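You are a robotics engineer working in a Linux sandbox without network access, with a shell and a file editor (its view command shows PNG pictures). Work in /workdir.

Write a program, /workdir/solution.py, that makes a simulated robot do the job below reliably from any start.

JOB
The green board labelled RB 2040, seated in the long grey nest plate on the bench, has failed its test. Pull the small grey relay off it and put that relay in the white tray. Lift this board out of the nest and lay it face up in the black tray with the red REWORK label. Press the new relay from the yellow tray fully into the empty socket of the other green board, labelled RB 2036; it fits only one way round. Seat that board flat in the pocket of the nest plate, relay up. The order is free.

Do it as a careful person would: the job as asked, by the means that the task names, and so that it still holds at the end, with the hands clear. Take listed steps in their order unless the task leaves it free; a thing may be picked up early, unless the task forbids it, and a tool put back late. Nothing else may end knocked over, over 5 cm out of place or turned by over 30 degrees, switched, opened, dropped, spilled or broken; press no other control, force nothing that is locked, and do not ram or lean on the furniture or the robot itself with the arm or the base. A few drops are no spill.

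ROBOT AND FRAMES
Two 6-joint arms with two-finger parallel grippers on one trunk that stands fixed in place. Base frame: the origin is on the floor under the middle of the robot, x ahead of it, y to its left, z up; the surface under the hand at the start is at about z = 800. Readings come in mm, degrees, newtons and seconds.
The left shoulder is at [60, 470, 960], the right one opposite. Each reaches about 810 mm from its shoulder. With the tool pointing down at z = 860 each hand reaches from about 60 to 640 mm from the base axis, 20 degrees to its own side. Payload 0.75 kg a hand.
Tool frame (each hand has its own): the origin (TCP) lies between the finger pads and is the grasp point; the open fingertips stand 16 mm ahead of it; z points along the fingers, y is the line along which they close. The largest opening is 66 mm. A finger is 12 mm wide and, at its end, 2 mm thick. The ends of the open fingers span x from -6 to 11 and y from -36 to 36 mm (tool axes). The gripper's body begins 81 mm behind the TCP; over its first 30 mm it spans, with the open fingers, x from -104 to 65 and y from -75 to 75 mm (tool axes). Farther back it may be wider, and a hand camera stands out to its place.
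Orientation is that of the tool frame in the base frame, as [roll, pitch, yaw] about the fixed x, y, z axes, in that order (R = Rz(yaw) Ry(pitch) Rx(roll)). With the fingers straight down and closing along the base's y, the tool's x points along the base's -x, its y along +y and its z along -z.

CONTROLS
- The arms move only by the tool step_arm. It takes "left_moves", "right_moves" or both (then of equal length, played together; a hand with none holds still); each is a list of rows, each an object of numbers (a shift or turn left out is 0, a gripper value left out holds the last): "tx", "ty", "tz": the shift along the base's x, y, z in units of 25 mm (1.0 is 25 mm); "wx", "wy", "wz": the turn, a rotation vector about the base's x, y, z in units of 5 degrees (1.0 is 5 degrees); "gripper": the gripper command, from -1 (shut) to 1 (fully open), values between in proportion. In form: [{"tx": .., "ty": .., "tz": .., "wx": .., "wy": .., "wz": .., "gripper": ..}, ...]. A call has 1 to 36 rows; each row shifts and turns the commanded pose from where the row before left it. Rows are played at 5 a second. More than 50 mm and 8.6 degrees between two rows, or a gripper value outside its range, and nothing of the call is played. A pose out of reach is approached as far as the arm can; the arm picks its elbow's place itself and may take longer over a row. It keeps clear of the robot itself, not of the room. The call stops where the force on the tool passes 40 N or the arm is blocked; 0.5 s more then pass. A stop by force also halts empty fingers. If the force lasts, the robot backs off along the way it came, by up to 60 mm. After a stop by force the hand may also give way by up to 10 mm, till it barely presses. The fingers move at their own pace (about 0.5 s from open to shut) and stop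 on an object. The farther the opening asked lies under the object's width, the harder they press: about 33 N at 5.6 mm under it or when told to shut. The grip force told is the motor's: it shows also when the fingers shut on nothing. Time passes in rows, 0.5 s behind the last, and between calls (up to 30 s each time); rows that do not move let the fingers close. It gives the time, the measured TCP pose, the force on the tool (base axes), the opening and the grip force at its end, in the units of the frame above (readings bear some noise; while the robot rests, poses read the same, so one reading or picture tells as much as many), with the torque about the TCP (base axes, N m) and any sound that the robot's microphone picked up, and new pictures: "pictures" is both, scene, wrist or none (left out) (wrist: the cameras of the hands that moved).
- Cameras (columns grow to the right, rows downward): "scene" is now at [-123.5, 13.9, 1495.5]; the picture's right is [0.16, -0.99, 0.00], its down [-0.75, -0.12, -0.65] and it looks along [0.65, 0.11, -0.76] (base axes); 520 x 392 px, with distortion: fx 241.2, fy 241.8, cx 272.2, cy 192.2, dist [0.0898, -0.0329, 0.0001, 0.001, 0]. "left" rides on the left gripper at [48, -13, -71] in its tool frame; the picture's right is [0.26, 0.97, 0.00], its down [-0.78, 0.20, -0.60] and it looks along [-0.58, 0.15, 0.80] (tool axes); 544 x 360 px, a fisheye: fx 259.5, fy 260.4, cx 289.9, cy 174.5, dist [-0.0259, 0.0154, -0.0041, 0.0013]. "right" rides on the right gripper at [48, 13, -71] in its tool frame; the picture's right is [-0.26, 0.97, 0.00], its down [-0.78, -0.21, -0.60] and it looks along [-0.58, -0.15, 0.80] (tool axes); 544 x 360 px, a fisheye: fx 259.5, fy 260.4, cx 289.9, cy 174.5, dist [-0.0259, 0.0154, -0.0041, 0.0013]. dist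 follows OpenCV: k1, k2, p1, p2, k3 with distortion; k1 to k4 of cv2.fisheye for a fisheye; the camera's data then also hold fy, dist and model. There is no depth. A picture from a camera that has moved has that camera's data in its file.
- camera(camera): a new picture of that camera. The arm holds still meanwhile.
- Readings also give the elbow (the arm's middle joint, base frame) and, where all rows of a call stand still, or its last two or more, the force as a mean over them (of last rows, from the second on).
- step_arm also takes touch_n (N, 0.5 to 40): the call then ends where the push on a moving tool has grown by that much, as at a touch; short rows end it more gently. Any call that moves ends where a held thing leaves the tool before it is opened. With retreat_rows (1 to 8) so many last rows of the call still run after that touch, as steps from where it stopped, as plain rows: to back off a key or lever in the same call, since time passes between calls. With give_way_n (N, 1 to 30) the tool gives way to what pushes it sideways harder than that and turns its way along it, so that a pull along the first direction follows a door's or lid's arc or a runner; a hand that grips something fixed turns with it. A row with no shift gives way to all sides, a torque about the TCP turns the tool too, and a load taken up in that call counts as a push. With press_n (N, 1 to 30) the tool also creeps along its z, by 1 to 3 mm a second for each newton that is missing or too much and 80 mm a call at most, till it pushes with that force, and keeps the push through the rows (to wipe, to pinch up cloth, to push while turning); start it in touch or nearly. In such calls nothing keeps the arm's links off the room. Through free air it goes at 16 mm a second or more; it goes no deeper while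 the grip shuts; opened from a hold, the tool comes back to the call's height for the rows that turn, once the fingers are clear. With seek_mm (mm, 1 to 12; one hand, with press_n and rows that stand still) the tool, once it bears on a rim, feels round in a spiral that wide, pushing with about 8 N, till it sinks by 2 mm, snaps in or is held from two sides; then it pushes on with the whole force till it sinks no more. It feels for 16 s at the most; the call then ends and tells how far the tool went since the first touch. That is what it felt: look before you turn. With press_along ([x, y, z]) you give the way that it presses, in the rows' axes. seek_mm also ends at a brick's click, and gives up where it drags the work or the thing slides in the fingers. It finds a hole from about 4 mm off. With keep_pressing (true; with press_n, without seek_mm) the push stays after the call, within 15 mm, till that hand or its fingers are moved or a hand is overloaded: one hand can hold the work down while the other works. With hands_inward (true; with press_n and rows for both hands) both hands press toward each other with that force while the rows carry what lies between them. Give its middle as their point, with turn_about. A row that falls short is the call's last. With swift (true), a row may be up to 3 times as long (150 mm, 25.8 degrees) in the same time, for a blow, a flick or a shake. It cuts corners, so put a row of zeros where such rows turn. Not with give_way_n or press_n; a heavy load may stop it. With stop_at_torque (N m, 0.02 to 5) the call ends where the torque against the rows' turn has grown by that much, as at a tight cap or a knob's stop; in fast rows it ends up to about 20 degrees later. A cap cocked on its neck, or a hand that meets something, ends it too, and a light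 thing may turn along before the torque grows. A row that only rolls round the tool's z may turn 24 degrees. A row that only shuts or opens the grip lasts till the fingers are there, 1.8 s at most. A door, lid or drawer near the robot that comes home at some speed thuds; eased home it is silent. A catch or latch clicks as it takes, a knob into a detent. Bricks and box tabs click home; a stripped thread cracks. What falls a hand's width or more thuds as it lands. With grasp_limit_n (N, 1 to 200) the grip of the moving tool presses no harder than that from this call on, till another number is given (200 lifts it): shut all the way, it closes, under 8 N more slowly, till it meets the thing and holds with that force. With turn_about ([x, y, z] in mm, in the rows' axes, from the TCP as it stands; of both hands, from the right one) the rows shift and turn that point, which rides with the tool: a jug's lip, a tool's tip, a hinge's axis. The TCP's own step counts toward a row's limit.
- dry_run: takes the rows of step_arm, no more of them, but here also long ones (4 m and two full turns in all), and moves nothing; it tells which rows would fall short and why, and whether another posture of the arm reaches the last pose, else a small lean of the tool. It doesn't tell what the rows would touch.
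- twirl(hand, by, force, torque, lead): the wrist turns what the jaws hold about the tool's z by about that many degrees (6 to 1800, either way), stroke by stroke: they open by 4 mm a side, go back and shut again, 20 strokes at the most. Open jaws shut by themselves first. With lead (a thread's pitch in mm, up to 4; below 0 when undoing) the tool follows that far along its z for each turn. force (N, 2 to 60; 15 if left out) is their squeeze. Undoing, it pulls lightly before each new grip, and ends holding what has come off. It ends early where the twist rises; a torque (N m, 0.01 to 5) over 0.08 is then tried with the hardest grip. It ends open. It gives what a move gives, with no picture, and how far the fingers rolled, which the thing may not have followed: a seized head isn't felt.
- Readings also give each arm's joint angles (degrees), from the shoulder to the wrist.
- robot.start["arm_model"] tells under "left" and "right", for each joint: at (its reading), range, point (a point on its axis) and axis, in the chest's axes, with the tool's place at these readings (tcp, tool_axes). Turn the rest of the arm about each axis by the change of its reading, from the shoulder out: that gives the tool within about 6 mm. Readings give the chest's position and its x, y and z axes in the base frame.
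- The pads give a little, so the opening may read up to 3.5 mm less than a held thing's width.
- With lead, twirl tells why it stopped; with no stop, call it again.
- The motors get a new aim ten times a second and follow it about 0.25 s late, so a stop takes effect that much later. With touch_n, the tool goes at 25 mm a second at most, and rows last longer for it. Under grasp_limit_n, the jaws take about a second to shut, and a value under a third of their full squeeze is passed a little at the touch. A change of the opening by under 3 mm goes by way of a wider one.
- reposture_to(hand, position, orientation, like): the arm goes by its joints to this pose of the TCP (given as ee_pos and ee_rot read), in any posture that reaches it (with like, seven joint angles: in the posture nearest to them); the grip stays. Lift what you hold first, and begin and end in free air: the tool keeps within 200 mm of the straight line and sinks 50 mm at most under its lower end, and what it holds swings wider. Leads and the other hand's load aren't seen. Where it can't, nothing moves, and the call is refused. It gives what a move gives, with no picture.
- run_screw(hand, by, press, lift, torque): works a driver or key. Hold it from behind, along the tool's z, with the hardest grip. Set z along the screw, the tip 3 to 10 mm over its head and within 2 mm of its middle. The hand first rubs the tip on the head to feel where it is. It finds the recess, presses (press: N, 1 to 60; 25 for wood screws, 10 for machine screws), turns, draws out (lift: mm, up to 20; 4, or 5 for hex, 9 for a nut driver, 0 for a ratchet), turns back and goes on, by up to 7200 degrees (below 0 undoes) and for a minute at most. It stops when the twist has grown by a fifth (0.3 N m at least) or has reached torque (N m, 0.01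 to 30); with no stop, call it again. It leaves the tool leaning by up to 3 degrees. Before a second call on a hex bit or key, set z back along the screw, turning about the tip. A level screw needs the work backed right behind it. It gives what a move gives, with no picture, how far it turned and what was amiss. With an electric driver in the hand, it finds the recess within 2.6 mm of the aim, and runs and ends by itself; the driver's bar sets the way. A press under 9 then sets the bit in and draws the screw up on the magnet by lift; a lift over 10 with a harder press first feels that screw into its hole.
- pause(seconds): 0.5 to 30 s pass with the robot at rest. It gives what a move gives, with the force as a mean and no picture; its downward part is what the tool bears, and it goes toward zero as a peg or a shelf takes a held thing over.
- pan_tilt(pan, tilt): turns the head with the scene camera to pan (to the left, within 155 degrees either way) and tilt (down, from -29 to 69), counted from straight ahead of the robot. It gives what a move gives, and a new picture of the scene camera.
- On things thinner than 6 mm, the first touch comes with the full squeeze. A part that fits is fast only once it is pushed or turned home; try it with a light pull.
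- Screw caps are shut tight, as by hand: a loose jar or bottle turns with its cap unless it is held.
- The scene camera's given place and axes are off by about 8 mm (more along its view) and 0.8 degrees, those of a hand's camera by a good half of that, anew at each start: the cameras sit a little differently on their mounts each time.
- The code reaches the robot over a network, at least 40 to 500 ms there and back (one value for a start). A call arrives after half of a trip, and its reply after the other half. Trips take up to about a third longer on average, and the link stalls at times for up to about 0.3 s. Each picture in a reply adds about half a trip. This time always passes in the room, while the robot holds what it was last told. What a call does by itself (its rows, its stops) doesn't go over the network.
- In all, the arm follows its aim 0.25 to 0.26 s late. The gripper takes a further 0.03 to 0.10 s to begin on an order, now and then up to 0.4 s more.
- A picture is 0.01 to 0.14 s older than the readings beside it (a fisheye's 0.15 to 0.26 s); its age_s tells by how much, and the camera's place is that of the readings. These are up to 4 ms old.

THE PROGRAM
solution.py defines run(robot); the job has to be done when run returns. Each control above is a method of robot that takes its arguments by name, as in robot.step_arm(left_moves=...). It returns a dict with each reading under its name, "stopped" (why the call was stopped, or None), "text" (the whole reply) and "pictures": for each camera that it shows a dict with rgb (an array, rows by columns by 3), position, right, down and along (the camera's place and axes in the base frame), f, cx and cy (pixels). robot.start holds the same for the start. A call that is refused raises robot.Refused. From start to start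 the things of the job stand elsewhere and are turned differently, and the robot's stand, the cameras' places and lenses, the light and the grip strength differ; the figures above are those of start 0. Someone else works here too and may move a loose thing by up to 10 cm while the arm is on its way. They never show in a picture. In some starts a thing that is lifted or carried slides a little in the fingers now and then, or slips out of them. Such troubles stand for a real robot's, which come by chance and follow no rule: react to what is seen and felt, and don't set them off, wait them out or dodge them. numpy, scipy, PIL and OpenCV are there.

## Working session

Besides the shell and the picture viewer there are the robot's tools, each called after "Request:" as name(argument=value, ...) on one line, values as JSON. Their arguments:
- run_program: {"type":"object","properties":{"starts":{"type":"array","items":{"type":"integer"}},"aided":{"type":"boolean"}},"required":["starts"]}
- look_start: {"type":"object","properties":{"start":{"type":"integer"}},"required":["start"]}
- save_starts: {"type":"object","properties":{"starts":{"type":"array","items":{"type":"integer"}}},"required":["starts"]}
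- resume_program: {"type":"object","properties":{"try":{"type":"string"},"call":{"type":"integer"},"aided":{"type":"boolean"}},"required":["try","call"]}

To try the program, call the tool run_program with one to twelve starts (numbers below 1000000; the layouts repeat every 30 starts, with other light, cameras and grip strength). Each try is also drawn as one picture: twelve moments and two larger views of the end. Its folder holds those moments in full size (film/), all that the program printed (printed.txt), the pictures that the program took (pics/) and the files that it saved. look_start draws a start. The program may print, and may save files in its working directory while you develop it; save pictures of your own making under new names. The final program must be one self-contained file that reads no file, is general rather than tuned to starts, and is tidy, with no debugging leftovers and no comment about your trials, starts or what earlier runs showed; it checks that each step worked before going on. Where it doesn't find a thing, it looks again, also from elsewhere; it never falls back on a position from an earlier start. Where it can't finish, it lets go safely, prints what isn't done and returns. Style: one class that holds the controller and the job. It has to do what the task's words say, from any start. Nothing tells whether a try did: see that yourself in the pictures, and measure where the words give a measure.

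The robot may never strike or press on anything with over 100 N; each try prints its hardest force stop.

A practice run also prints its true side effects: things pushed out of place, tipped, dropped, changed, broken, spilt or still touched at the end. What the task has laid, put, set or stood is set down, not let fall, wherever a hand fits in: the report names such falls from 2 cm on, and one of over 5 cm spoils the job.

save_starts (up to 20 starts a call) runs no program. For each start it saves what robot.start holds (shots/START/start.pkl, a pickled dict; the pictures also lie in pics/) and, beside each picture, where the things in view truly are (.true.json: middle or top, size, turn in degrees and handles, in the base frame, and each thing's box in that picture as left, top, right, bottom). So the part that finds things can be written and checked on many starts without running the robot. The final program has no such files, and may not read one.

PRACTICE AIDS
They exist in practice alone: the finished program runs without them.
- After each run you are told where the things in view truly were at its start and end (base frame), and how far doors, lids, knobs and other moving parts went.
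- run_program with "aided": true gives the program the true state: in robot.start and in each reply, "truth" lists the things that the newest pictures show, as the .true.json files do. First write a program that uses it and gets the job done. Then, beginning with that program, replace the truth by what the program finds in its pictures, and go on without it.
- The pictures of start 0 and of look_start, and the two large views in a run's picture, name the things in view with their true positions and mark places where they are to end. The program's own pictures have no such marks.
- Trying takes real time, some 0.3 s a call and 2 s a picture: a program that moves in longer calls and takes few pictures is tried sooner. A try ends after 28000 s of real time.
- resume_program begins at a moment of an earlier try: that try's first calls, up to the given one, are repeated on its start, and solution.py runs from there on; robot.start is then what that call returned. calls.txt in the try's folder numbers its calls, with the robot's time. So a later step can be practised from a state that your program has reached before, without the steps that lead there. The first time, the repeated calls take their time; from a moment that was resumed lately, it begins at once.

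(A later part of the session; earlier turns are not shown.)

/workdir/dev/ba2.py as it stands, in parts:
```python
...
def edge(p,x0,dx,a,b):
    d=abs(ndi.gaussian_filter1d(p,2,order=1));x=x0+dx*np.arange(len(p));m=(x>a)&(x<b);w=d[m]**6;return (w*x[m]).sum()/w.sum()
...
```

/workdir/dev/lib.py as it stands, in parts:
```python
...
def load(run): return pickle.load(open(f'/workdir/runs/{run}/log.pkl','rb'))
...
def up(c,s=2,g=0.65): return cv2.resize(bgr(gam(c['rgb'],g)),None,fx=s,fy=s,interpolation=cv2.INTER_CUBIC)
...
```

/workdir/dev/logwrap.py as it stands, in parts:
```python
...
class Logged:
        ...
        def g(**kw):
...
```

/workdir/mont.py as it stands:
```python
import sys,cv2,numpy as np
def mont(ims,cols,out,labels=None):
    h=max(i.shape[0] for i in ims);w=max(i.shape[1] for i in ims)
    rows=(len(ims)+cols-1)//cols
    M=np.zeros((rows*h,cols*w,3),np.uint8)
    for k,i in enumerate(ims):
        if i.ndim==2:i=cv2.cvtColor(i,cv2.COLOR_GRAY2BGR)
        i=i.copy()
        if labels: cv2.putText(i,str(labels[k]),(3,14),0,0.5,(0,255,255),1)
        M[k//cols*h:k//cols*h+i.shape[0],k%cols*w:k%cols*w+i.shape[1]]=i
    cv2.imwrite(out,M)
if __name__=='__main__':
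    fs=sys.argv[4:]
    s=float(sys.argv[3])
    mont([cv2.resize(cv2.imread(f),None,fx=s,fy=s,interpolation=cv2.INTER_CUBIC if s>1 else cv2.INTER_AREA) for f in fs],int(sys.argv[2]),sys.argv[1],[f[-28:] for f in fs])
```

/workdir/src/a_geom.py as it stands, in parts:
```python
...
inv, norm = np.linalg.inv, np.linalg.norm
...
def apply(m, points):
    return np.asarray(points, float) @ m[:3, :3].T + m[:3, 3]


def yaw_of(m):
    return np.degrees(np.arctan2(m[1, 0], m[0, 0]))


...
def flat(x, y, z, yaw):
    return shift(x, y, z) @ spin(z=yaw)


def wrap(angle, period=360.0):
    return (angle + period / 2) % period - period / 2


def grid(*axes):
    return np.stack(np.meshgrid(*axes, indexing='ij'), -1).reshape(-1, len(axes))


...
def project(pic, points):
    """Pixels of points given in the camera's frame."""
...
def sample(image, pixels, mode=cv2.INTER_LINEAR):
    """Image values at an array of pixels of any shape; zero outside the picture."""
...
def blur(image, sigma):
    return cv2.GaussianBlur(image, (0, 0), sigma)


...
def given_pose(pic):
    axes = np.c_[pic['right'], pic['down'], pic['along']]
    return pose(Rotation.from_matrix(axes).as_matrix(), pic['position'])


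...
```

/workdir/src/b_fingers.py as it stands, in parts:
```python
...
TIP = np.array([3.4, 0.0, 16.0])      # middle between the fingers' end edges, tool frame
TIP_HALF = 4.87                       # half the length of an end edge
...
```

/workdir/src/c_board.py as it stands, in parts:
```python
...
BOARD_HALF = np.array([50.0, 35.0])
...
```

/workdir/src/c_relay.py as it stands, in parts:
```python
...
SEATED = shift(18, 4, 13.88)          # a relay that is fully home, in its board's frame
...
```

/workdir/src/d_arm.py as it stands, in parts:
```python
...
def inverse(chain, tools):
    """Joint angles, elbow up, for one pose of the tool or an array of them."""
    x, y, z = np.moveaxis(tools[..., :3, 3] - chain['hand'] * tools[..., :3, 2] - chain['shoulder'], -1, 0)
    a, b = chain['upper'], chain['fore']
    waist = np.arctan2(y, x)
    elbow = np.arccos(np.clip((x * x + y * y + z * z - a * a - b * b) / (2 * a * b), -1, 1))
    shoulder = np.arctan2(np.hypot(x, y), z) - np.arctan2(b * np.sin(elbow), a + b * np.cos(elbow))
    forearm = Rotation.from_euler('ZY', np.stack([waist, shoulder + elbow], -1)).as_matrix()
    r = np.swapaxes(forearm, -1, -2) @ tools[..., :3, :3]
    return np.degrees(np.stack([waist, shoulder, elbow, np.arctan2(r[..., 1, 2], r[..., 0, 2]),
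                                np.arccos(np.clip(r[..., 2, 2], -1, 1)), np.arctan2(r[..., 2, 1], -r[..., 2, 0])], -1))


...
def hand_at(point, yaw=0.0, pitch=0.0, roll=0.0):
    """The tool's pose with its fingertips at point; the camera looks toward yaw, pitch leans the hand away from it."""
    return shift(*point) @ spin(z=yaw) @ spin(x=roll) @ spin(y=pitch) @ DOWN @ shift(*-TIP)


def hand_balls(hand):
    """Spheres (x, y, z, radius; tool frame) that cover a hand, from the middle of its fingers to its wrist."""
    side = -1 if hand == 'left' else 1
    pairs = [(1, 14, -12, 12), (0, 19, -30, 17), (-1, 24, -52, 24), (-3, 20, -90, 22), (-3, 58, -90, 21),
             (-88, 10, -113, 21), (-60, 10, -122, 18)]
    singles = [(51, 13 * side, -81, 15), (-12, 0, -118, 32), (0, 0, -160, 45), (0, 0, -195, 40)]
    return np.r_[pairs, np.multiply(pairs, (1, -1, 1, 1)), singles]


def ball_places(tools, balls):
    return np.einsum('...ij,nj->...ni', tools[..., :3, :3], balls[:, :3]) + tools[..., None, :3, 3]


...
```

View /workdir/view/top.png

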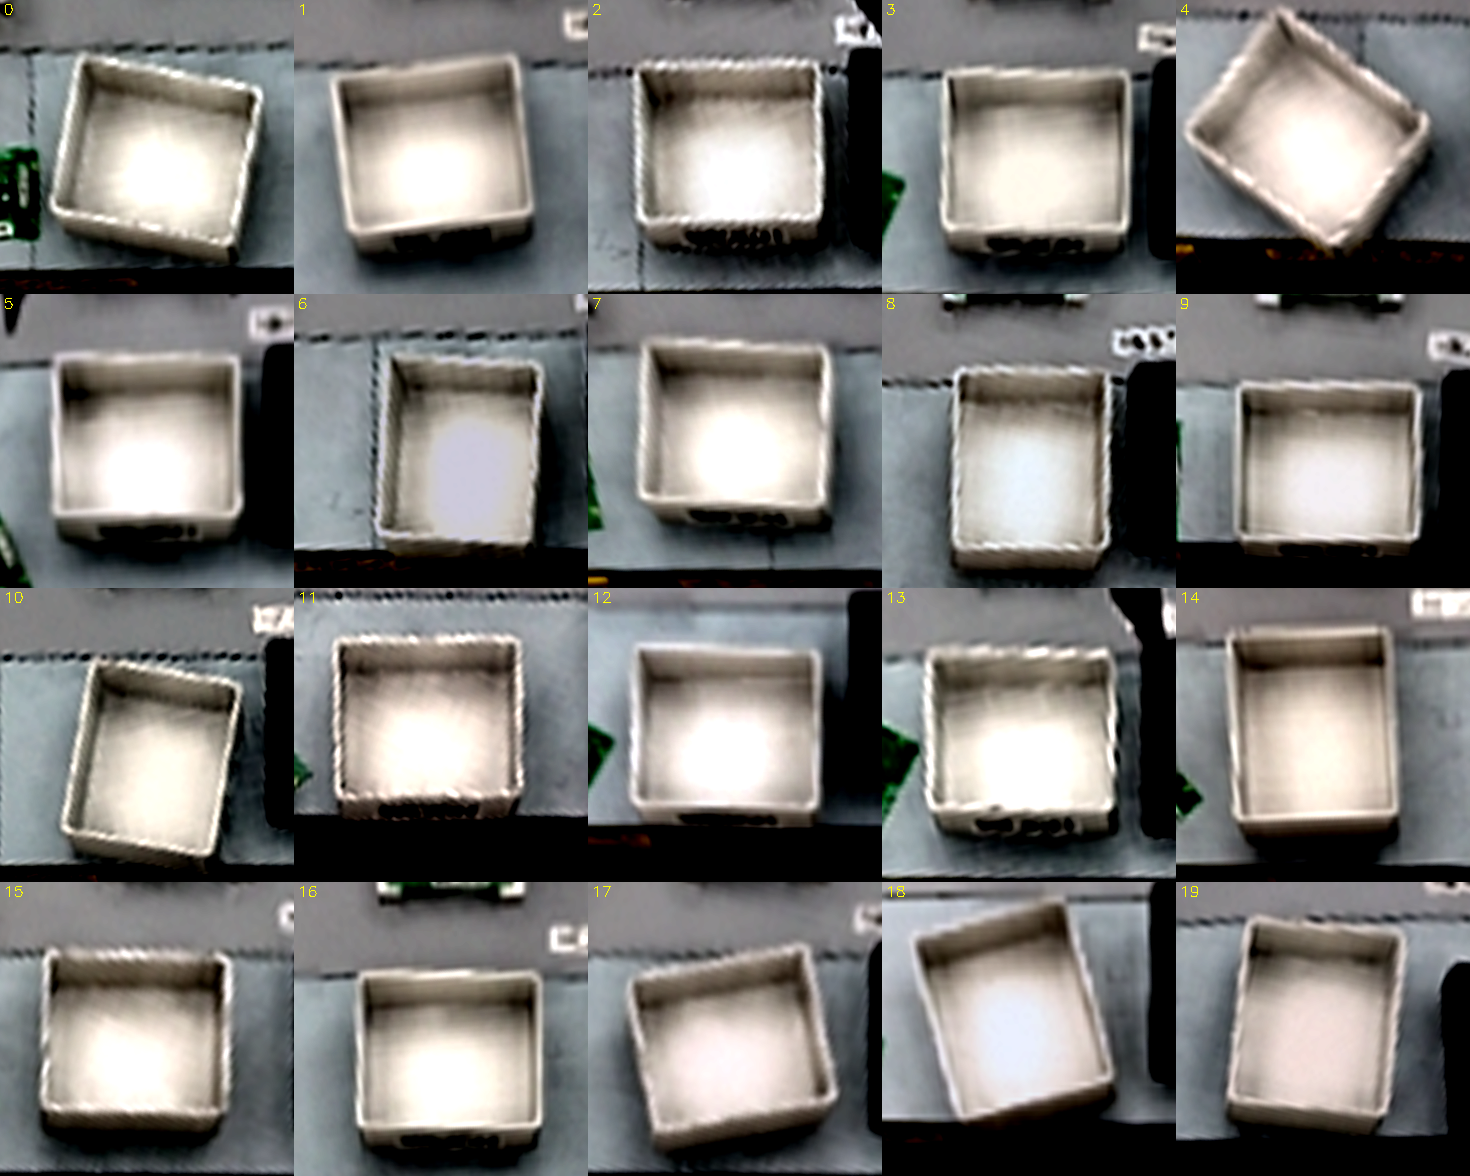

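```bash
cd /workdir && cat > src/c_scene.py <<'E'
# ---------------------------------------------------------------- the bench, as the head's camera sees it

BENCH = 800.0
BENCH_CELL = 2.5
BENCH_X, BENCH_Y = np.arange(120, 760, BENCH_CELL), np.arange(-680, 700, BENCH_CELL)
TRAY_FLOOR = 4.0
TRAYS = dict(white=(70, 60, 35), black=(130, 70, 22), yellow=(70, 60, 18))     # half length, half width, height
OUTLINES = dict(white=(68, 58, 35), black=(130, 72, 14), yellow=(70, 62, 12), green=(47, 32, 4))
UNSEEN = 0.3                          # what a hidden stretch of an outline counts for


def top_view(pic, image, height):
    points = apply(inv(pic['pose']), grid(BENCH_X, BENCH_Y, [BENCH + height]))
    return sample(image, project(pic, points).reshape(len(BENCH_X), len(BENCH_Y), 2))


def at_places(view, points):
    """A top view's values at these points of the base frame."""
    return sample(view, (points[..., 1::-1] - [BENCH_Y[0], BENCH_X[0]]) / BENCH_CELL)


def colour_maps(pic):
    """For each colour, a picture that is high on it; a step of 1 is a clear edge."""
    rgb = pic['rgb'].astype(np.float32)
    bench = top_view(pic, rgb, 0).reshape(-1, 3)
    bench = np.median(bench[bench.sum(1) > np.median(bench.sum(1))], axis=0)
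    tint = np.log(rgb / bench + 0.1)
    red, green, blue = np.moveaxis(tint, -1, 0)
    return dict(white=np.maximum(tint.min(2) + red, -0.7) / 0.1, black=-np.minimum(green, -0.15) / 0.25,
                yellow=np.maximum(np.minimum(red, green) - blue, 0.15) / 0.2,
                green=np.clip(green - np.maximum(red, blue - 0.05), 0.02, 0.3) / 0.06,
                bare=((blur(green, 0.8) > -0.35) & (np.ptp(tint, axis=2) < 0.2)).astype(np.float32) * pic['open'])


def outline_scores(pic, colour):
    """How well the outline of the thing of this colour shows around each place of the bench, and at which yaw."""
    *half, height = OUTLINES[colour]
    half = np.round(np.divide(half, BENCH_CELL)).astype(int)
    top = top_view(pic, np.where(pic['open'] > 0, pic['colours'][colour], np.nan).astype(np.float32), height)
    size, middle = int(norm(top.shape)), np.array(top.shape[::-1]) / 2
    yaws, scores = np.arange(0, 180, 3.0), []
    for yaw in yaws:
        turn = cv2.getRotationMatrix2D(tuple(middle), -yaw, 1)
        turn[:, 2] += size / 2 - middle
        view, sides = cv2.warpAffine(top, turn, (size, size)), []
        for axis, way in grid((0, 1), (1, -1)):
            rise = view - np.roll(view, -3 * way, axis)
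            if colour == 'white':
                rise = np.minimum(rise, view - np.roll(view, 3 * way, axis))
            rise = cv2.dilate(cv2.patchNaNs(np.clip(rise, 0, 1), UNSEEN), np.ones(np.roll((3, 1), axis)))
            sides.append(np.roll(cv2.blur(rise, tuple(np.roll((2 * half[1 - axis] - 3, 3), axis).tolist())), -way * half[axis], axis))
        score = sum(sides) / 6 + np.minimum.reduce(sides) / 3
        scores.append(cv2.warpAffine(score, turn, top.shape[::-1], flags=cv2.WARP_INVERSE_MAP | cv2.INTER_LINEAR))
    scores = ndimage.gaussian_filter(np.array(scores), (0.6, 1, 1), mode='wrap')
    return scores.max(0), yaws[scores.argmax(0)]


def best_outlines(scores, yaws):
    """The places where the scores peak: (pose, score), best first."""
    peaks = np.argwhere((scores == cv2.dilate(scores, np.ones((45, 45)))) & (scores > UNSEEN + 0.05))
    found = [(flat(BENCH_X[i], BENCH_Y[j], BENCH, yaws[i, j]), scores[i, j]) for i, j in peaks]
    return sorted(found, key=lambda f: -f[1])


E
cd dev && cat > t_scene.py <<'E'
from lib import *
E=[]
for s in range(20):
    o=pickle.load(open(f'../shots/{s}/start.pkl','rb'));c=o['pictures']['scene'];c['pose']=given_pose(c);c['open']=np.ones(c['rgb'].shape[:2],np.float32);c['colours']=colour_maps(c)
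    T={}
    for f in glob.glob(f'../shots/{s}/pics/*.true.json'):
        for t in json.load(open(f))['things']: T[t['name']]=t
    line=f'{s:2d}';e=[];t0=time.time();G=best_outlines(*outline_scores(c,'green'))
    for col,n in (('white','weighing tray'),('black','rework tray'),('yellow','relay tray'),(0,'relay board'),(0,'empty-socket board')):
        if n not in T: e.append([np.nan]*2);continue
        t=T[n];p=np.array(t.get('centre',t.get('top'))[:2])
        F=best_outlines(*outline_scores(c,col)) if col else sorted(G[:2],key=lambda f:norm(f[0][:2,3]-p))[:1]+G[2:]
        d=F[0][0][:2,3]-p;e.append(d);line+=' | %3.0f %3.0f y%3.0f %.2f/%.2f'%(*d,wrap(yaw_of(F[0][0])-t['yaw'],180),F[0][1],F[1][1] if len(F)>1 else 0)
    print(line,'%.1f'%(time.time()-t0));E.append(e)
E=np.array(E);print(np.nanmean(E,0).ravel(),np.nanstd(E,0).ravel());E-=np.nanmean(E[:,3:],1)[:,None];print(np.nanmean(E,0).ravel(),np.nanstd(E,0).ravel(),np.nanmax(abs(E),0).ravel())
E
python t_scene.py
```

```text
 0 |  -1  -6 y  2 0.58/0.00 |  -2 -10 y  4 0.77/0.44 |  -2  -4 y  0 0.87/0.00 |  12   0 y  6 0.78/0.00 |  -2  -8 y  3 0.81/0.00 2.2
 1 |   3   6 y  1 0.54/0.00 |   3   4 y  0 0.93/0.44 |   2  10 y  0 0.82/0.00 |  14  12 y  6 0.79/0.00 |   2   5 y  4 0.82/0.00 2.3
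 2 |   5   6 y  0 0.57/0.39 |   8   4 y  0 0.87/0.56 |   0   4 y  0 0.85/0.00 |  18   9 y  3 0.87/0.00 |   0  -3 y -1 0.68/0.00 2.3
 3 |  -2  -6 y  0 0.51/0.00 |  -5  -8 y  0 0.94/0.53 |   2  -6 y  0 0.81/0.00 |  10  -3 y  3 0.73/0.00 |  -8  -8 y -1 0.79/0.00 2.3
 4 |  16  14 y -3 0.47/0.00 |  10  10 y  0 0.92/0.44 |  25  20 y  0 0.95/0.00 |  32  12 y  0 0.88/0.00 |  20  10 y  2 0.69/0.00 2.5
 5 |   4   0 y  0 0.47/0.00 |   4  -2 y  0 0.89/0.57 |   4   2 y  0 0.69/0.00 |  16   5 y  6 0.86/0.00 |   4   4 y  0 0.76/0.00 2.9
 6 |  -6 -14 y  1 0.45/0.36 |  -8 -12 y  0 0.83/0.53 | -10 -20 y  0 0.76/0.39 |   0 -12 y  3 0.84/0.41 |  -8 -18 y -1 0.63/0.41 3.0
 7 |  13   2 y -1 0.54/0.00 |  12   2 y  2 0.82/0.51 |  18   4 y  0 0.89/0.00 |  28   4 y  0 0.83/0.00 |  12  -6 y  0 0.57/0.00 3.0
 8 | -14  -2 y  1 0.49/0.00 | -12   0 y  0 0.89/0.63 | -20  -7 y  0 0.65/0.00 |  -8   3 y  3 0.80/0.00 | -17  -6 y -2 0.64/0.00 2.4
 9 | -15  -2 y  0 0.51/0.00 | -20   0 y  0 0.82/0.53 | -15  -8 y  0 0.73/0.00 | -10  -2 y  0 0.49/0.00 | -18  -5 y -1 0.75/0.00 2.3
10 | -16  -3 y -2 0.47/0.00 | -20   4 y  3 0.58/0.52 | -22 -14 y  0 0.59/0.37 | -20  -2 y  0 0.77/0.60 | -18 -18 y -4 0.61/0.60 2.6
11 |  14  11 y -1 0.50/0.00 |  10   8 y  0 0.96/0.50 |  18  10 y  0 0.85/0.00 |  20  13 y  0 0.81/0.00 |  12  11 y -3 0.84/0.00 2.4
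12 |   6   8 y  1 0.53/0.00 |   2   6 y  0 0.87/0.40 |  10   9 y  0 0.82/0.00 |  18  12 y  3 0.82/0.00 |   0   5 y -1 0.80/0.00 2.4
13 |   5   8 y  0 0.53/0.00 |   2   5 y  0 0.88/0.57 |   5  10 y  0 0.89/0.00 |  18  12 y  3 0.81/0.00 |  -2   4 y  1 0.89/0.00 2.5
14 |  10   9 y -2 0.49/0.00 |   2   4 y -1 0.89/0.48 |  15  19 y  0 0.92/0.00 |  25  16 y  3 0.79/0.00 |   6  16 y  4 0.83/0.00 2.4
15 |  -2   8 y  1 0.52/0.00 |  -8   8 y  0 0.95/0.50 |   0   8 y  0 0.80/0.00 |  10  11 y  0 0.82/0.00 |  -5   9 y  2 0.73/0.00 2.5
16 | -15  -6 y  0 0.54/0.00 | -19  -6 y -3 0.77/0.52 | -18 -12 y  0 0.67/0.00 | -10  -4 y  3 0.68/0.59 | -18 -13 y  2 0.80/0.59 2.4
17 |  -6   2 y  1 0.46/0.00 | -10   4 y  0 0.93/0.48 |  -5   2 y  0 0.77/0.00 |   2   6 y  3 0.79/0.00 |  -4   0 y  0 0.80/0.00 2.3Traceback (most recent call last):
  File "/workdir/dev/t_scene.py", line 13, in <module>
    d=F[0][0][:2,3]-p;e.append(d);line+=' | %3.0f %3.0f y%3.0f %.2f/%.2f'%(*d,wrap(yaw_of(F[0][0])-t['yaw'],180),F[0][1],F[1][1] if len(F)>1 else 0)
      ~^^^
IndexError: list index out of range
```

```bash
cd /workdir && python - <<'E'
import re
p='src/c_scene.py';s=open(p).read()
s=s.replace("rise = np.minimum(rise, view - np.roll(view, 3 * way, axis))","rise = np.minimum(rise, view - np.minimum(np.roll(view, 3 * way, axis), 0))")
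s=s.replace("white=np.maximum(tint.min(2) + red, -0.7) / 0.1","white=np.maximum(tint.min(2) + red - 0.15, -0.8) / 0.06")
open(p,'w').write(s)
p='dev/t_scene.py';s=open(p).read()
s=s.replace("        d=F[0]","        if not F: e.append([np.nan]*2);line+=' | none';continue\n        d=F[0]").replace("print(line,'%.1f'%(time.time()-t0))","print(line,[g[0][:2,3] for g in G[2:3]])")
open(p,'w').write(s)
E
cd dev; python t_scene.py
```

```text
 0 |  -1  -6 y -1 0.88/0.61 |  -2 -10 y  4 0.77/0.44 |  -2  -4 y  0 0.87/0.00 |  12   0 y  6 0.78/0.00 |  -2  -8 y  3 0.81/0.00 []
 1 |   3   6 y  1 0.90/0.59 |   3   4 y  0 0.93/0.44 |   2  10 y  0 0.82/0.00 |  14  12 y  6 0.79/0.00 |   2   5 y  4 0.82/0.00 []
 2 |   5   6 y  0 0.92/0.59 |   8   4 y  0 0.87/0.56 |   0   4 y  0 0.85/0.00 |  18   9 y  3 0.87/0.00 |   0  -3 y -1 0.68/0.00 []
 3 |  -2  -6 y  0 0.86/0.65 |  -5  -8 y  0 0.94/0.53 |   2  -6 y  0 0.81/0.00 |  10  -3 y  3 0.73/0.00 |  -8  -8 y -1 0.79/0.00 []
 4 |  16  14 y  0 0.87/0.58 |  10  10 y  0 0.92/0.44 |  25  20 y  0 0.95/0.00 |  32  12 y  0 0.88/0.00 |  20  10 y  2 0.69/0.00 []
 5 |   6   2 y  0 0.76/0.68 |   4  -2 y  0 0.89/0.57 |   4   2 y  0 0.69/0.00 |  16   5 y  6 0.86/0.00 |   4   4 y  0 0.76/0.00 []
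 6 |  -3 -12 y  1 0.85/0.69 |  -8 -12 y  0 0.83/0.53 | -10 -20 y  0 0.76/0.39 |   0 -12 y  3 0.84/0.41 |  -8 -18 y -1 0.63/0.41 [array([742.5, 647.5])]
 7 |  16   2 y -1 0.92/0.55 |  12   2 y  2 0.82/0.51 |  18   4 y  0 0.89/0.00 |  28   4 y  0 0.83/0.00 |  12  -6 y  0 0.57/0.00 []
 8 | -14  -2 y  1 0.78/0.50 | -12   0 y  0 0.89/0.63 | -20  -7 y  0 0.65/0.00 |  -8   3 y  3 0.80/0.00 | -17  -6 y -2 0.64/0.00 []
 9 | -15  -2 y  0 0.76/0.59 | -20   0 y  0 0.82/0.53 | -15  -8 y  0 0.73/0.00 | -10  -2 y  0 0.49/0.00 | -18  -5 y -1 0.75/0.00 []
10 |  -8  37 y-80 0.75/0.67 | -20   4 y  3 0.58/0.52 | -22 -14 y  0 0.59/0.37 | -20  -2 y  0 0.77/0.60 | -18 -18 y -4 0.61/0.60 [array([722.5, 650. ])]
11 |  14  11 y -1 0.81/0.55 |  10   8 y  0 0.96/0.50 |  18  10 y  0 0.85/0.00 |  20  13 y  0 0.81/0.00 |  12  11 y -3 0.84/0.00 []
12 |   9   8 y  1 0.88/0.60 |   2   6 y  0 0.87/0.40 |  10   9 y  0 0.82/0.00 |  18  12 y  3 0.82/0.00 |   0   5 y -1 0.80/0.00 []
13 |   5   8 y  0 0.91/0.60 |   2   5 y  0 0.88/0.57 |   5  10 y  0 0.89/0.00 |  18  12 y  3 0.81/0.00 |  -2   4 y  1 0.89/0.00 []
14 |  10   9 y -2 0.87/0.59 |   2   4 y -1 0.89/0.48 |  15  19 y  0 0.92/0.00 |  25  16 y  3 0.79/0.00 |   6  16 y  4 0.83/0.00 []
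15 |  -2   8 y  1 0.84/0.50 |  -8   8 y  0 0.95/0.50 |   0   8 y  0 0.80/0.00 |  10  11 y  0 0.82/0.00 |  -5   9 y  2 0.73/0.00 []
16 | -15  -6 y  0 0.82/0.57 | -19  -6 y -3 0.77/0.52 | -18 -12 y  0 0.67/0.00 | -10  -4 y  3 0.68/0.59 | -18 -13 y  2 0.80/0.59 [array([727.5, 560. ])]
17 |  -6   2 y  1 0.85/0.51 | -10   4 y  0 0.93/0.48 |  -5   2 y  0 0.77/0.00 |   2   6 y  3 0.79/0.00 |  -4   0 y  0 0.80/0.00 []
18 |  20  14 y -4 0.72/0.59 |  12   7 y  0 0.95/0.44 |  25  22 y  0 0.92/0.00 |  38  20 y  0 0.80/0.00 |  10  12 y  1 0.84/0.00 []
19 |  10   4 y  0 0.84/0.52 |   8   3 y  1 0.88/0.57 |   5   5 y  0 0.72/0.00 |  20   8 y  6 0.79/0.41 |   2   8 y  0 0.60/0.41 [array([737.5, 600. ])]
[ 2.4   4.97 -1.48  1.57  1.8   2.77 11.68  6.03 -1.52  0.12] [10.29 10.09 10.43  6.04 13.73 11.09 14.73  7.77 10.55  9.7 ]
[-2.67  1.9  -6.55 -1.5  -3.27 -0.3   6.6   2.95 -6.6  -2.95] [ 3.91 10.56  3.96  5.37  3.23  3.57  3.05  2.04  3.05  2.04] [10.5  46.5  16.25 13.    8.75  8.5  13.5   8.   13.5   8.  ]
```

```bash
cd /workdir && python - <<'E'
p='src/c_scene.py';s=open(p).read()
s=s.replace("rise = np.minimum(rise, view - np.minimum(np.roll(view, 3 * way, axis), 0))","rise = np.minimum(rise, np.maximum(view - np.roll(view, 3 * way, axis), np.minimum(view, 0.5)))")
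s=s.replace("white=(68, 58, 35), black=(130, 72, 14), yellow=(70, 62, 12), green=(47, 32, 4)","white=(68, 58, 35), black=(127, 70, 14), yellow=(68, 60, 12), green=(47, 32, 4)")
s=s.replace("rise = view - np.roll(view, -3 * way, axis)","rise = view - np.roll(view, -4 * way, axis)")
open(p,'w').write(s)
E
cd dev; python t_scene.py
```

```text
 0 |  -1  -6 y  2 0.77/0.51 |  -4 -10 y  4 0.77/0.46 |  -2  -4 y  0 0.96/0.00 |  12   0 y  6 0.79/0.00 |  -2  -8 y  3 0.81/0.00 []
 1 |   3   6 y  1 0.75/0.44 |   3   4 y  0 0.97/0.48 |   2  10 y  0 0.94/0.00 |  14  12 y  6 0.80/0.00 |   2   5 y  4 0.83/0.00 []
 2 |   5   6 y  0 0.76/0.46 |   5   4 y  0 0.95/0.58 |   0   4 y  0 0.95/0.00 |  18   9 y  3 0.90/0.00 |   0  -3 y -1 0.71/0.00 []
 3 |  -2  -6 y  0 0.73/0.45 |  -8  -8 y  0 0.98/0.56 |   2  -6 y  0 0.94/0.00 |  10  -3 y  3 0.74/0.00 |  -8  -8 y -1 0.79/0.00 []
 4 |  16  14 y  0 0.71/0.51 |   8  10 y  0 0.96/0.50 |  25  20 y  0 0.99/0.00 |  32  12 y  0 0.90/0.00 |  20  12 y -1 0.73/0.00 []
 5 |   6   0 y  0 0.68/0.48 |   2   0 y  0 0.91/0.61 |   2   2 y  0 0.78/0.00 |  16   5 y  6 0.87/0.00 |   4   4 y  0 0.76/0.00 []
 6 |  -3 -12 y  1 0.66/0.50 |  -8 -12 y  0 0.95/0.58 | -10 -20 y  0 0.91/0.41 |   2 -10 y  3 0.85/0.42 |  -8 -18 y -1 0.65/0.42 [array([742.5, 647.5])]
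 7 |  13   2 y -1 0.76/0.44 |  12   2 y  2 0.93/0.57 |  18   4 y  0 0.97/0.00 |  28   4 y  0 0.85/0.00 |  12  -6 y  0 0.62/0.00 []
 8 | -14  -2 y  1 0.66/0.44 | -12   0 y  0 0.97/0.72 | -20  -7 y  0 0.85/0.00 |  -8   3 y  3 0.80/0.00 | -17  -6 y -5 0.66/0.00 []
 9 | -15  -2 y  0 0.67/0.38 | -20   0 y  0 0.92/0.58 | -15  -8 y  0 0.89/0.00 | -10  -2 y  0 0.51/0.00 | -18  -5 y -1 0.75/0.00 []
10 | -16  -3 y -2 0.60/0.50 | -20   4 y  0 0.77/0.56 | -22 -14 y  0 0.80/0.40 | -20  -2 y  0 0.77/0.62 | 217 -252 y -1 0.77/0.62 [array([245. , 362.5])]
11 |  14  11 y -1 0.68/0.42 |  10   8 y  0 0.97/0.54 |  18  10 y  0 0.96/0.00 |  20  13 y  0 0.82/0.00 |  12  11 y -3 0.85/0.00 []
12 |   6   8 y  1 0.74/0.43 |   2   6 y  0 0.96/0.44 |  10   9 y  0 0.94/0.00 |  18  12 y  3 0.84/0.00 |   0   5 y -1 0.80/0.00 []
13 |   5   8 y  0 0.74/0.48 |   2   5 y  0 0.95/0.59 |   5  10 y  0 0.97/0.00 |  18  12 y  3 0.83/0.00 |   1   2 y  4 0.90/0.00 []
14 |  10   9 y -2 0.72/0.44 |   2   4 y  2 0.91/0.53 |  15  19 y  0 0.98/0.00 |  25  16 y  3 0.81/0.00 |   6  16 y  4 0.84/0.00 []
15 |  -2   8 y  1 0.72/0.43 |  -8   8 y  0 0.98/0.54 |   2   8 y  0 0.93/0.00 |  10  11 y  0 0.82/0.00 |  -5   9 y  2 0.74/0.00 []
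16 | -15  -6 y  0 0.70/0.42 | -19  -6 y -3 0.82/0.56 | -18 -12 y  0 0.86/0.00 | -10  -4 y  3 0.69/0.64 | -18 -13 y  2 0.80/0.64 [array([727.5, 560. ])]
17 |  -6   2 y  1 0.69/0.40 | -10   4 y  0 0.98/0.53 |  -5   4 y  0 0.92/0.00 |   2   6 y  3 0.80/0.00 |  -4   0 y  0 0.81/0.00 []
18 |  22  14 y -4 0.58/0.42 |  12   4 y  0 0.94/0.48 |  25  22 y  0 0.98/0.00 |  38  20 y  0 0.83/0.00 |  10  12 y  1 0.85/0.00 []
19 |  10   4 y  0 0.69/0.42 |   8   3 y  1 0.87/0.62 |   5   5 y  0 0.90/0.00 |  20  10 y  6 0.80/0.44 |   2   8 y  0 0.62/0.44 [array([735. , 642.5])]
[  1.9    2.85  -2.1    1.57   1.8    2.9   11.8    6.28  10.35 -11.62] [10.82  7.07 10.23  5.89 13.71 11.09 14.64  7.54 48.42 55.98]
[ -9.18   5.53 -13.18   4.25  -9.28   5.58   0.72   8.95  -0.72  -8.95] [24.28 27.31 24.48 29.28 25.87 24.89 27.46 26.8  27.46 26.8 ] [114.5 124.  118.5 130.5 121.  113.  118.5 125.5 118.5 125.5]
```

```bash
cd /workdir && python - <<'E'
p='src/d_arm.py';s=open(p).read()
s=s.replace("""    forearm = Rotation.from_euler('ZY', np.stack([waist, shoulder + elbow], -1)).as_matrix()
    r = np.swapaxes(forearm, -1, -2) @ tools[..., :3, :3]
""","""    cw, sw, cp, sp = np.cos(waist), np.sin(waist), np.cos(shoulder + elbow), np.sin(shoulder + elbow)
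    forearm = np.stack([cw * cp, sw * cp, -sp, -sw, cw, 0 * cw, cw * sp, sw * sp, cp], -1)
    r = forearm.reshape(waist.shape + (3, 3)) @ tools[..., :3, :3]
""")
s=s.replace("""    singles = [(51,""","""    singles = [(2, 0, 2, 4), (51,""")
s=s.replace("""    return np.einsum('...ij,nj->...ni', tools[..., :3, :3], balls[:, :3]) + tools[..., None, :3, 3]""","""    return balls[:, :3] @ np.swapaxes(tools[..., :3, :3], -1, -2) + tools[..., None, :3, 3]""")
open(p,'w').write(s)
p='src/c_scene.py';s=open(p).read()
s=s.replace("for i, j in peaks]","for i, j in peaks if BENCH_X[i] < FARTHEST]")
s=s.replace("TRAY_FLOOR = 4.0\n","FARTHEST = 680.0                      # no hand reaches farther ahead\nTRAY_FLOOR = 4.0\n")
open(p,'w').write(s)
E
cat > src/e_plan.py <<'E'
# ---------------------------------------------------------------- grips, holds and obstacles

def block_grips(middle, leans):
    """Poses of the tool that grip an upright block across or along, with the fingers' lowest corner at middle's height."""
    return np.array([hand_at(np.add(middle, (0, 0, TIP_HALF * abs(np.sin(np.radians(lean))))), yaw, lean)
                     for yaw, lean in grid((0, 90, 180, 270), leans)])


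def frame_points(half, heights):
    """Points along the four walls of a box."""
    xs, ys = (np.linspace(-h, h, int(h / 4) + 2) for h in half)
    return np.r_[grid(xs, ys[[0, -1]], heights), grid(xs[[0, -1]], ys, heights)]


SOCKET_HALF = np.array([16.25, 8.2])
RELAY_GRIPS = block_grips((0, 0, -6.7), np.arange(-48, 49, 8))
SOCKET_GRIPS = block_grips((18.15, 4, 0.8), np.arange(-16, 17, 8))
HOLDS = np.array([hand_at((x, y, 0), yaw, lean)          # shut fingers that hold a board down beside its parts
                  for x, y in ((-12, -16), (-12, 22), (2, -19), (20, -20), (20, 26), (41, -16), (41, 22))
                  for yaw, lean in grid(np.arange(0, 360, 20), (-46, -34, -20, 25, 42))])
BOARD_PARTS = np.r_[grid((-43,), (-14, -7, 0, 7, 14), (9,)), grid((-28,), (-4, 8), (9,)), grid((6, 18, 30), (4,), (13,))]
BOARD_AREA = grid(np.linspace(-50, 50, 11), np.linspace(-35, 35, 8), [0])
NESTED = BENCH + 11.6                                    # height of the upper face of a board in the nest
NEST_PARTS = np.r_[frame_points((56, 41), (-4, 3)), grid((160, 170), (65, 75), (0, 12)), grid((-200, -190), (-70, -60), (0, 12))]


def excess(amount, scale):
    return (np.maximum(amount, 0) / scale) ** 2


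def leverage(holds):
    """The pull on the relay that each hold bears, for a push of one, before the board tips over an edge."""
    points, relay = ball_places(holds, TIP[None])[:, 0, :2], SEATED[:2, 3]
    return np.minimum((BOARD_HALF + points) / (BOARD_HALF + relay), (BOARD_HALF - points) / (BOARD_HALF - relay)).min(1)


def apart(a, b):
    """The level distance between two poses."""
    return norm(a[:2, 3] - b[:2, 3])


def levelled(m):
    return flat(*m[:3, 3], yaw_of(m))


E
cd dev && cat > t_nest.py <<'E'
from lib import *
L=load('011_start9')
ims=[up(L[i]['pictures']['right'],1.4,0.9) for i in (26,29)]
mont(ims,2,'../view/a.png')
print([k for k in L[27] if k not in('pictures',)]);print(L[27]['text'][:900])
print(L[0]['arm_model']['left']['range'])
E
python t_nest.py
```

```text
['stopped', 'text', 't', 'left_ee_pos', 'left_ee_rot', 'left_wrist_force', 'left_wrist_torque', 'left_finger_gap', 'left_gripper_force', 'left_joint angles', 'left_elbow', 'right_ee_pos', 'right_ee_rot', 'right_wrist_force', 'right_wrist_torque', 'right_finger_gap', 'right_gripper_force', 'right_joint angles', 'right_elbow', "right joints allow a turn about the tool's z of", 'chest position', 'chest axes', 'head pan, tilt', 'truth', 'fn', 'kw', 'stack', 'state']
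t: 60.8
left_ee_pos: [280.6, -123.8, 830.5]
left_ee_rot: [-178.9, 32.0, 91.0]
left_wrist_force: [-1.3, 4.0, -0.1]
left_wrist_torque: [-0.12, 0.03, 0.04]
left_finger_gap: 15.9
left_gripper_force: 27.0
left_joint angles: [65.5, 47.4, 0.0, 66.1, 21.2, 39.1, -37.2]
left_elbow: [167.1, 231.4, 1116.3]
right_ee_pos: [450.6, -139.6, 931.9]
right_ee_rot: [179.3, 35.9, -149.9]
right_wrist_force: [7.1, 7.3, -1.6]
right_wrist_torque: [0.0, -0.12, 0.05]
right_finger_gap: 65.8
right_gripper_force: 0.1
right_joint angles: [42.9, 14.4, 0.0, 103.9, -15.0, 27.3, 23.8]
right_elbow: [155.5, -378.5, 1236.2]
right joints allow a turn about the tool's z of: [150.0, -200.0]
chest position: [0.2, -0.1, 960.0]
chest axes: [[1.0, 0.0, 0.0], [0.0, 1.0, 0.0], [0.0, 0.0, 1.0]]
head pan, tilt: [-6.6, 46.0]
[[-175.0, 175.0], [-104.0, 70.0], [0.0, 0.0], [2.0, 178.0], [-175.0, 175.0], [-105.0, 126.0], [-175.0, 175.0]]
```

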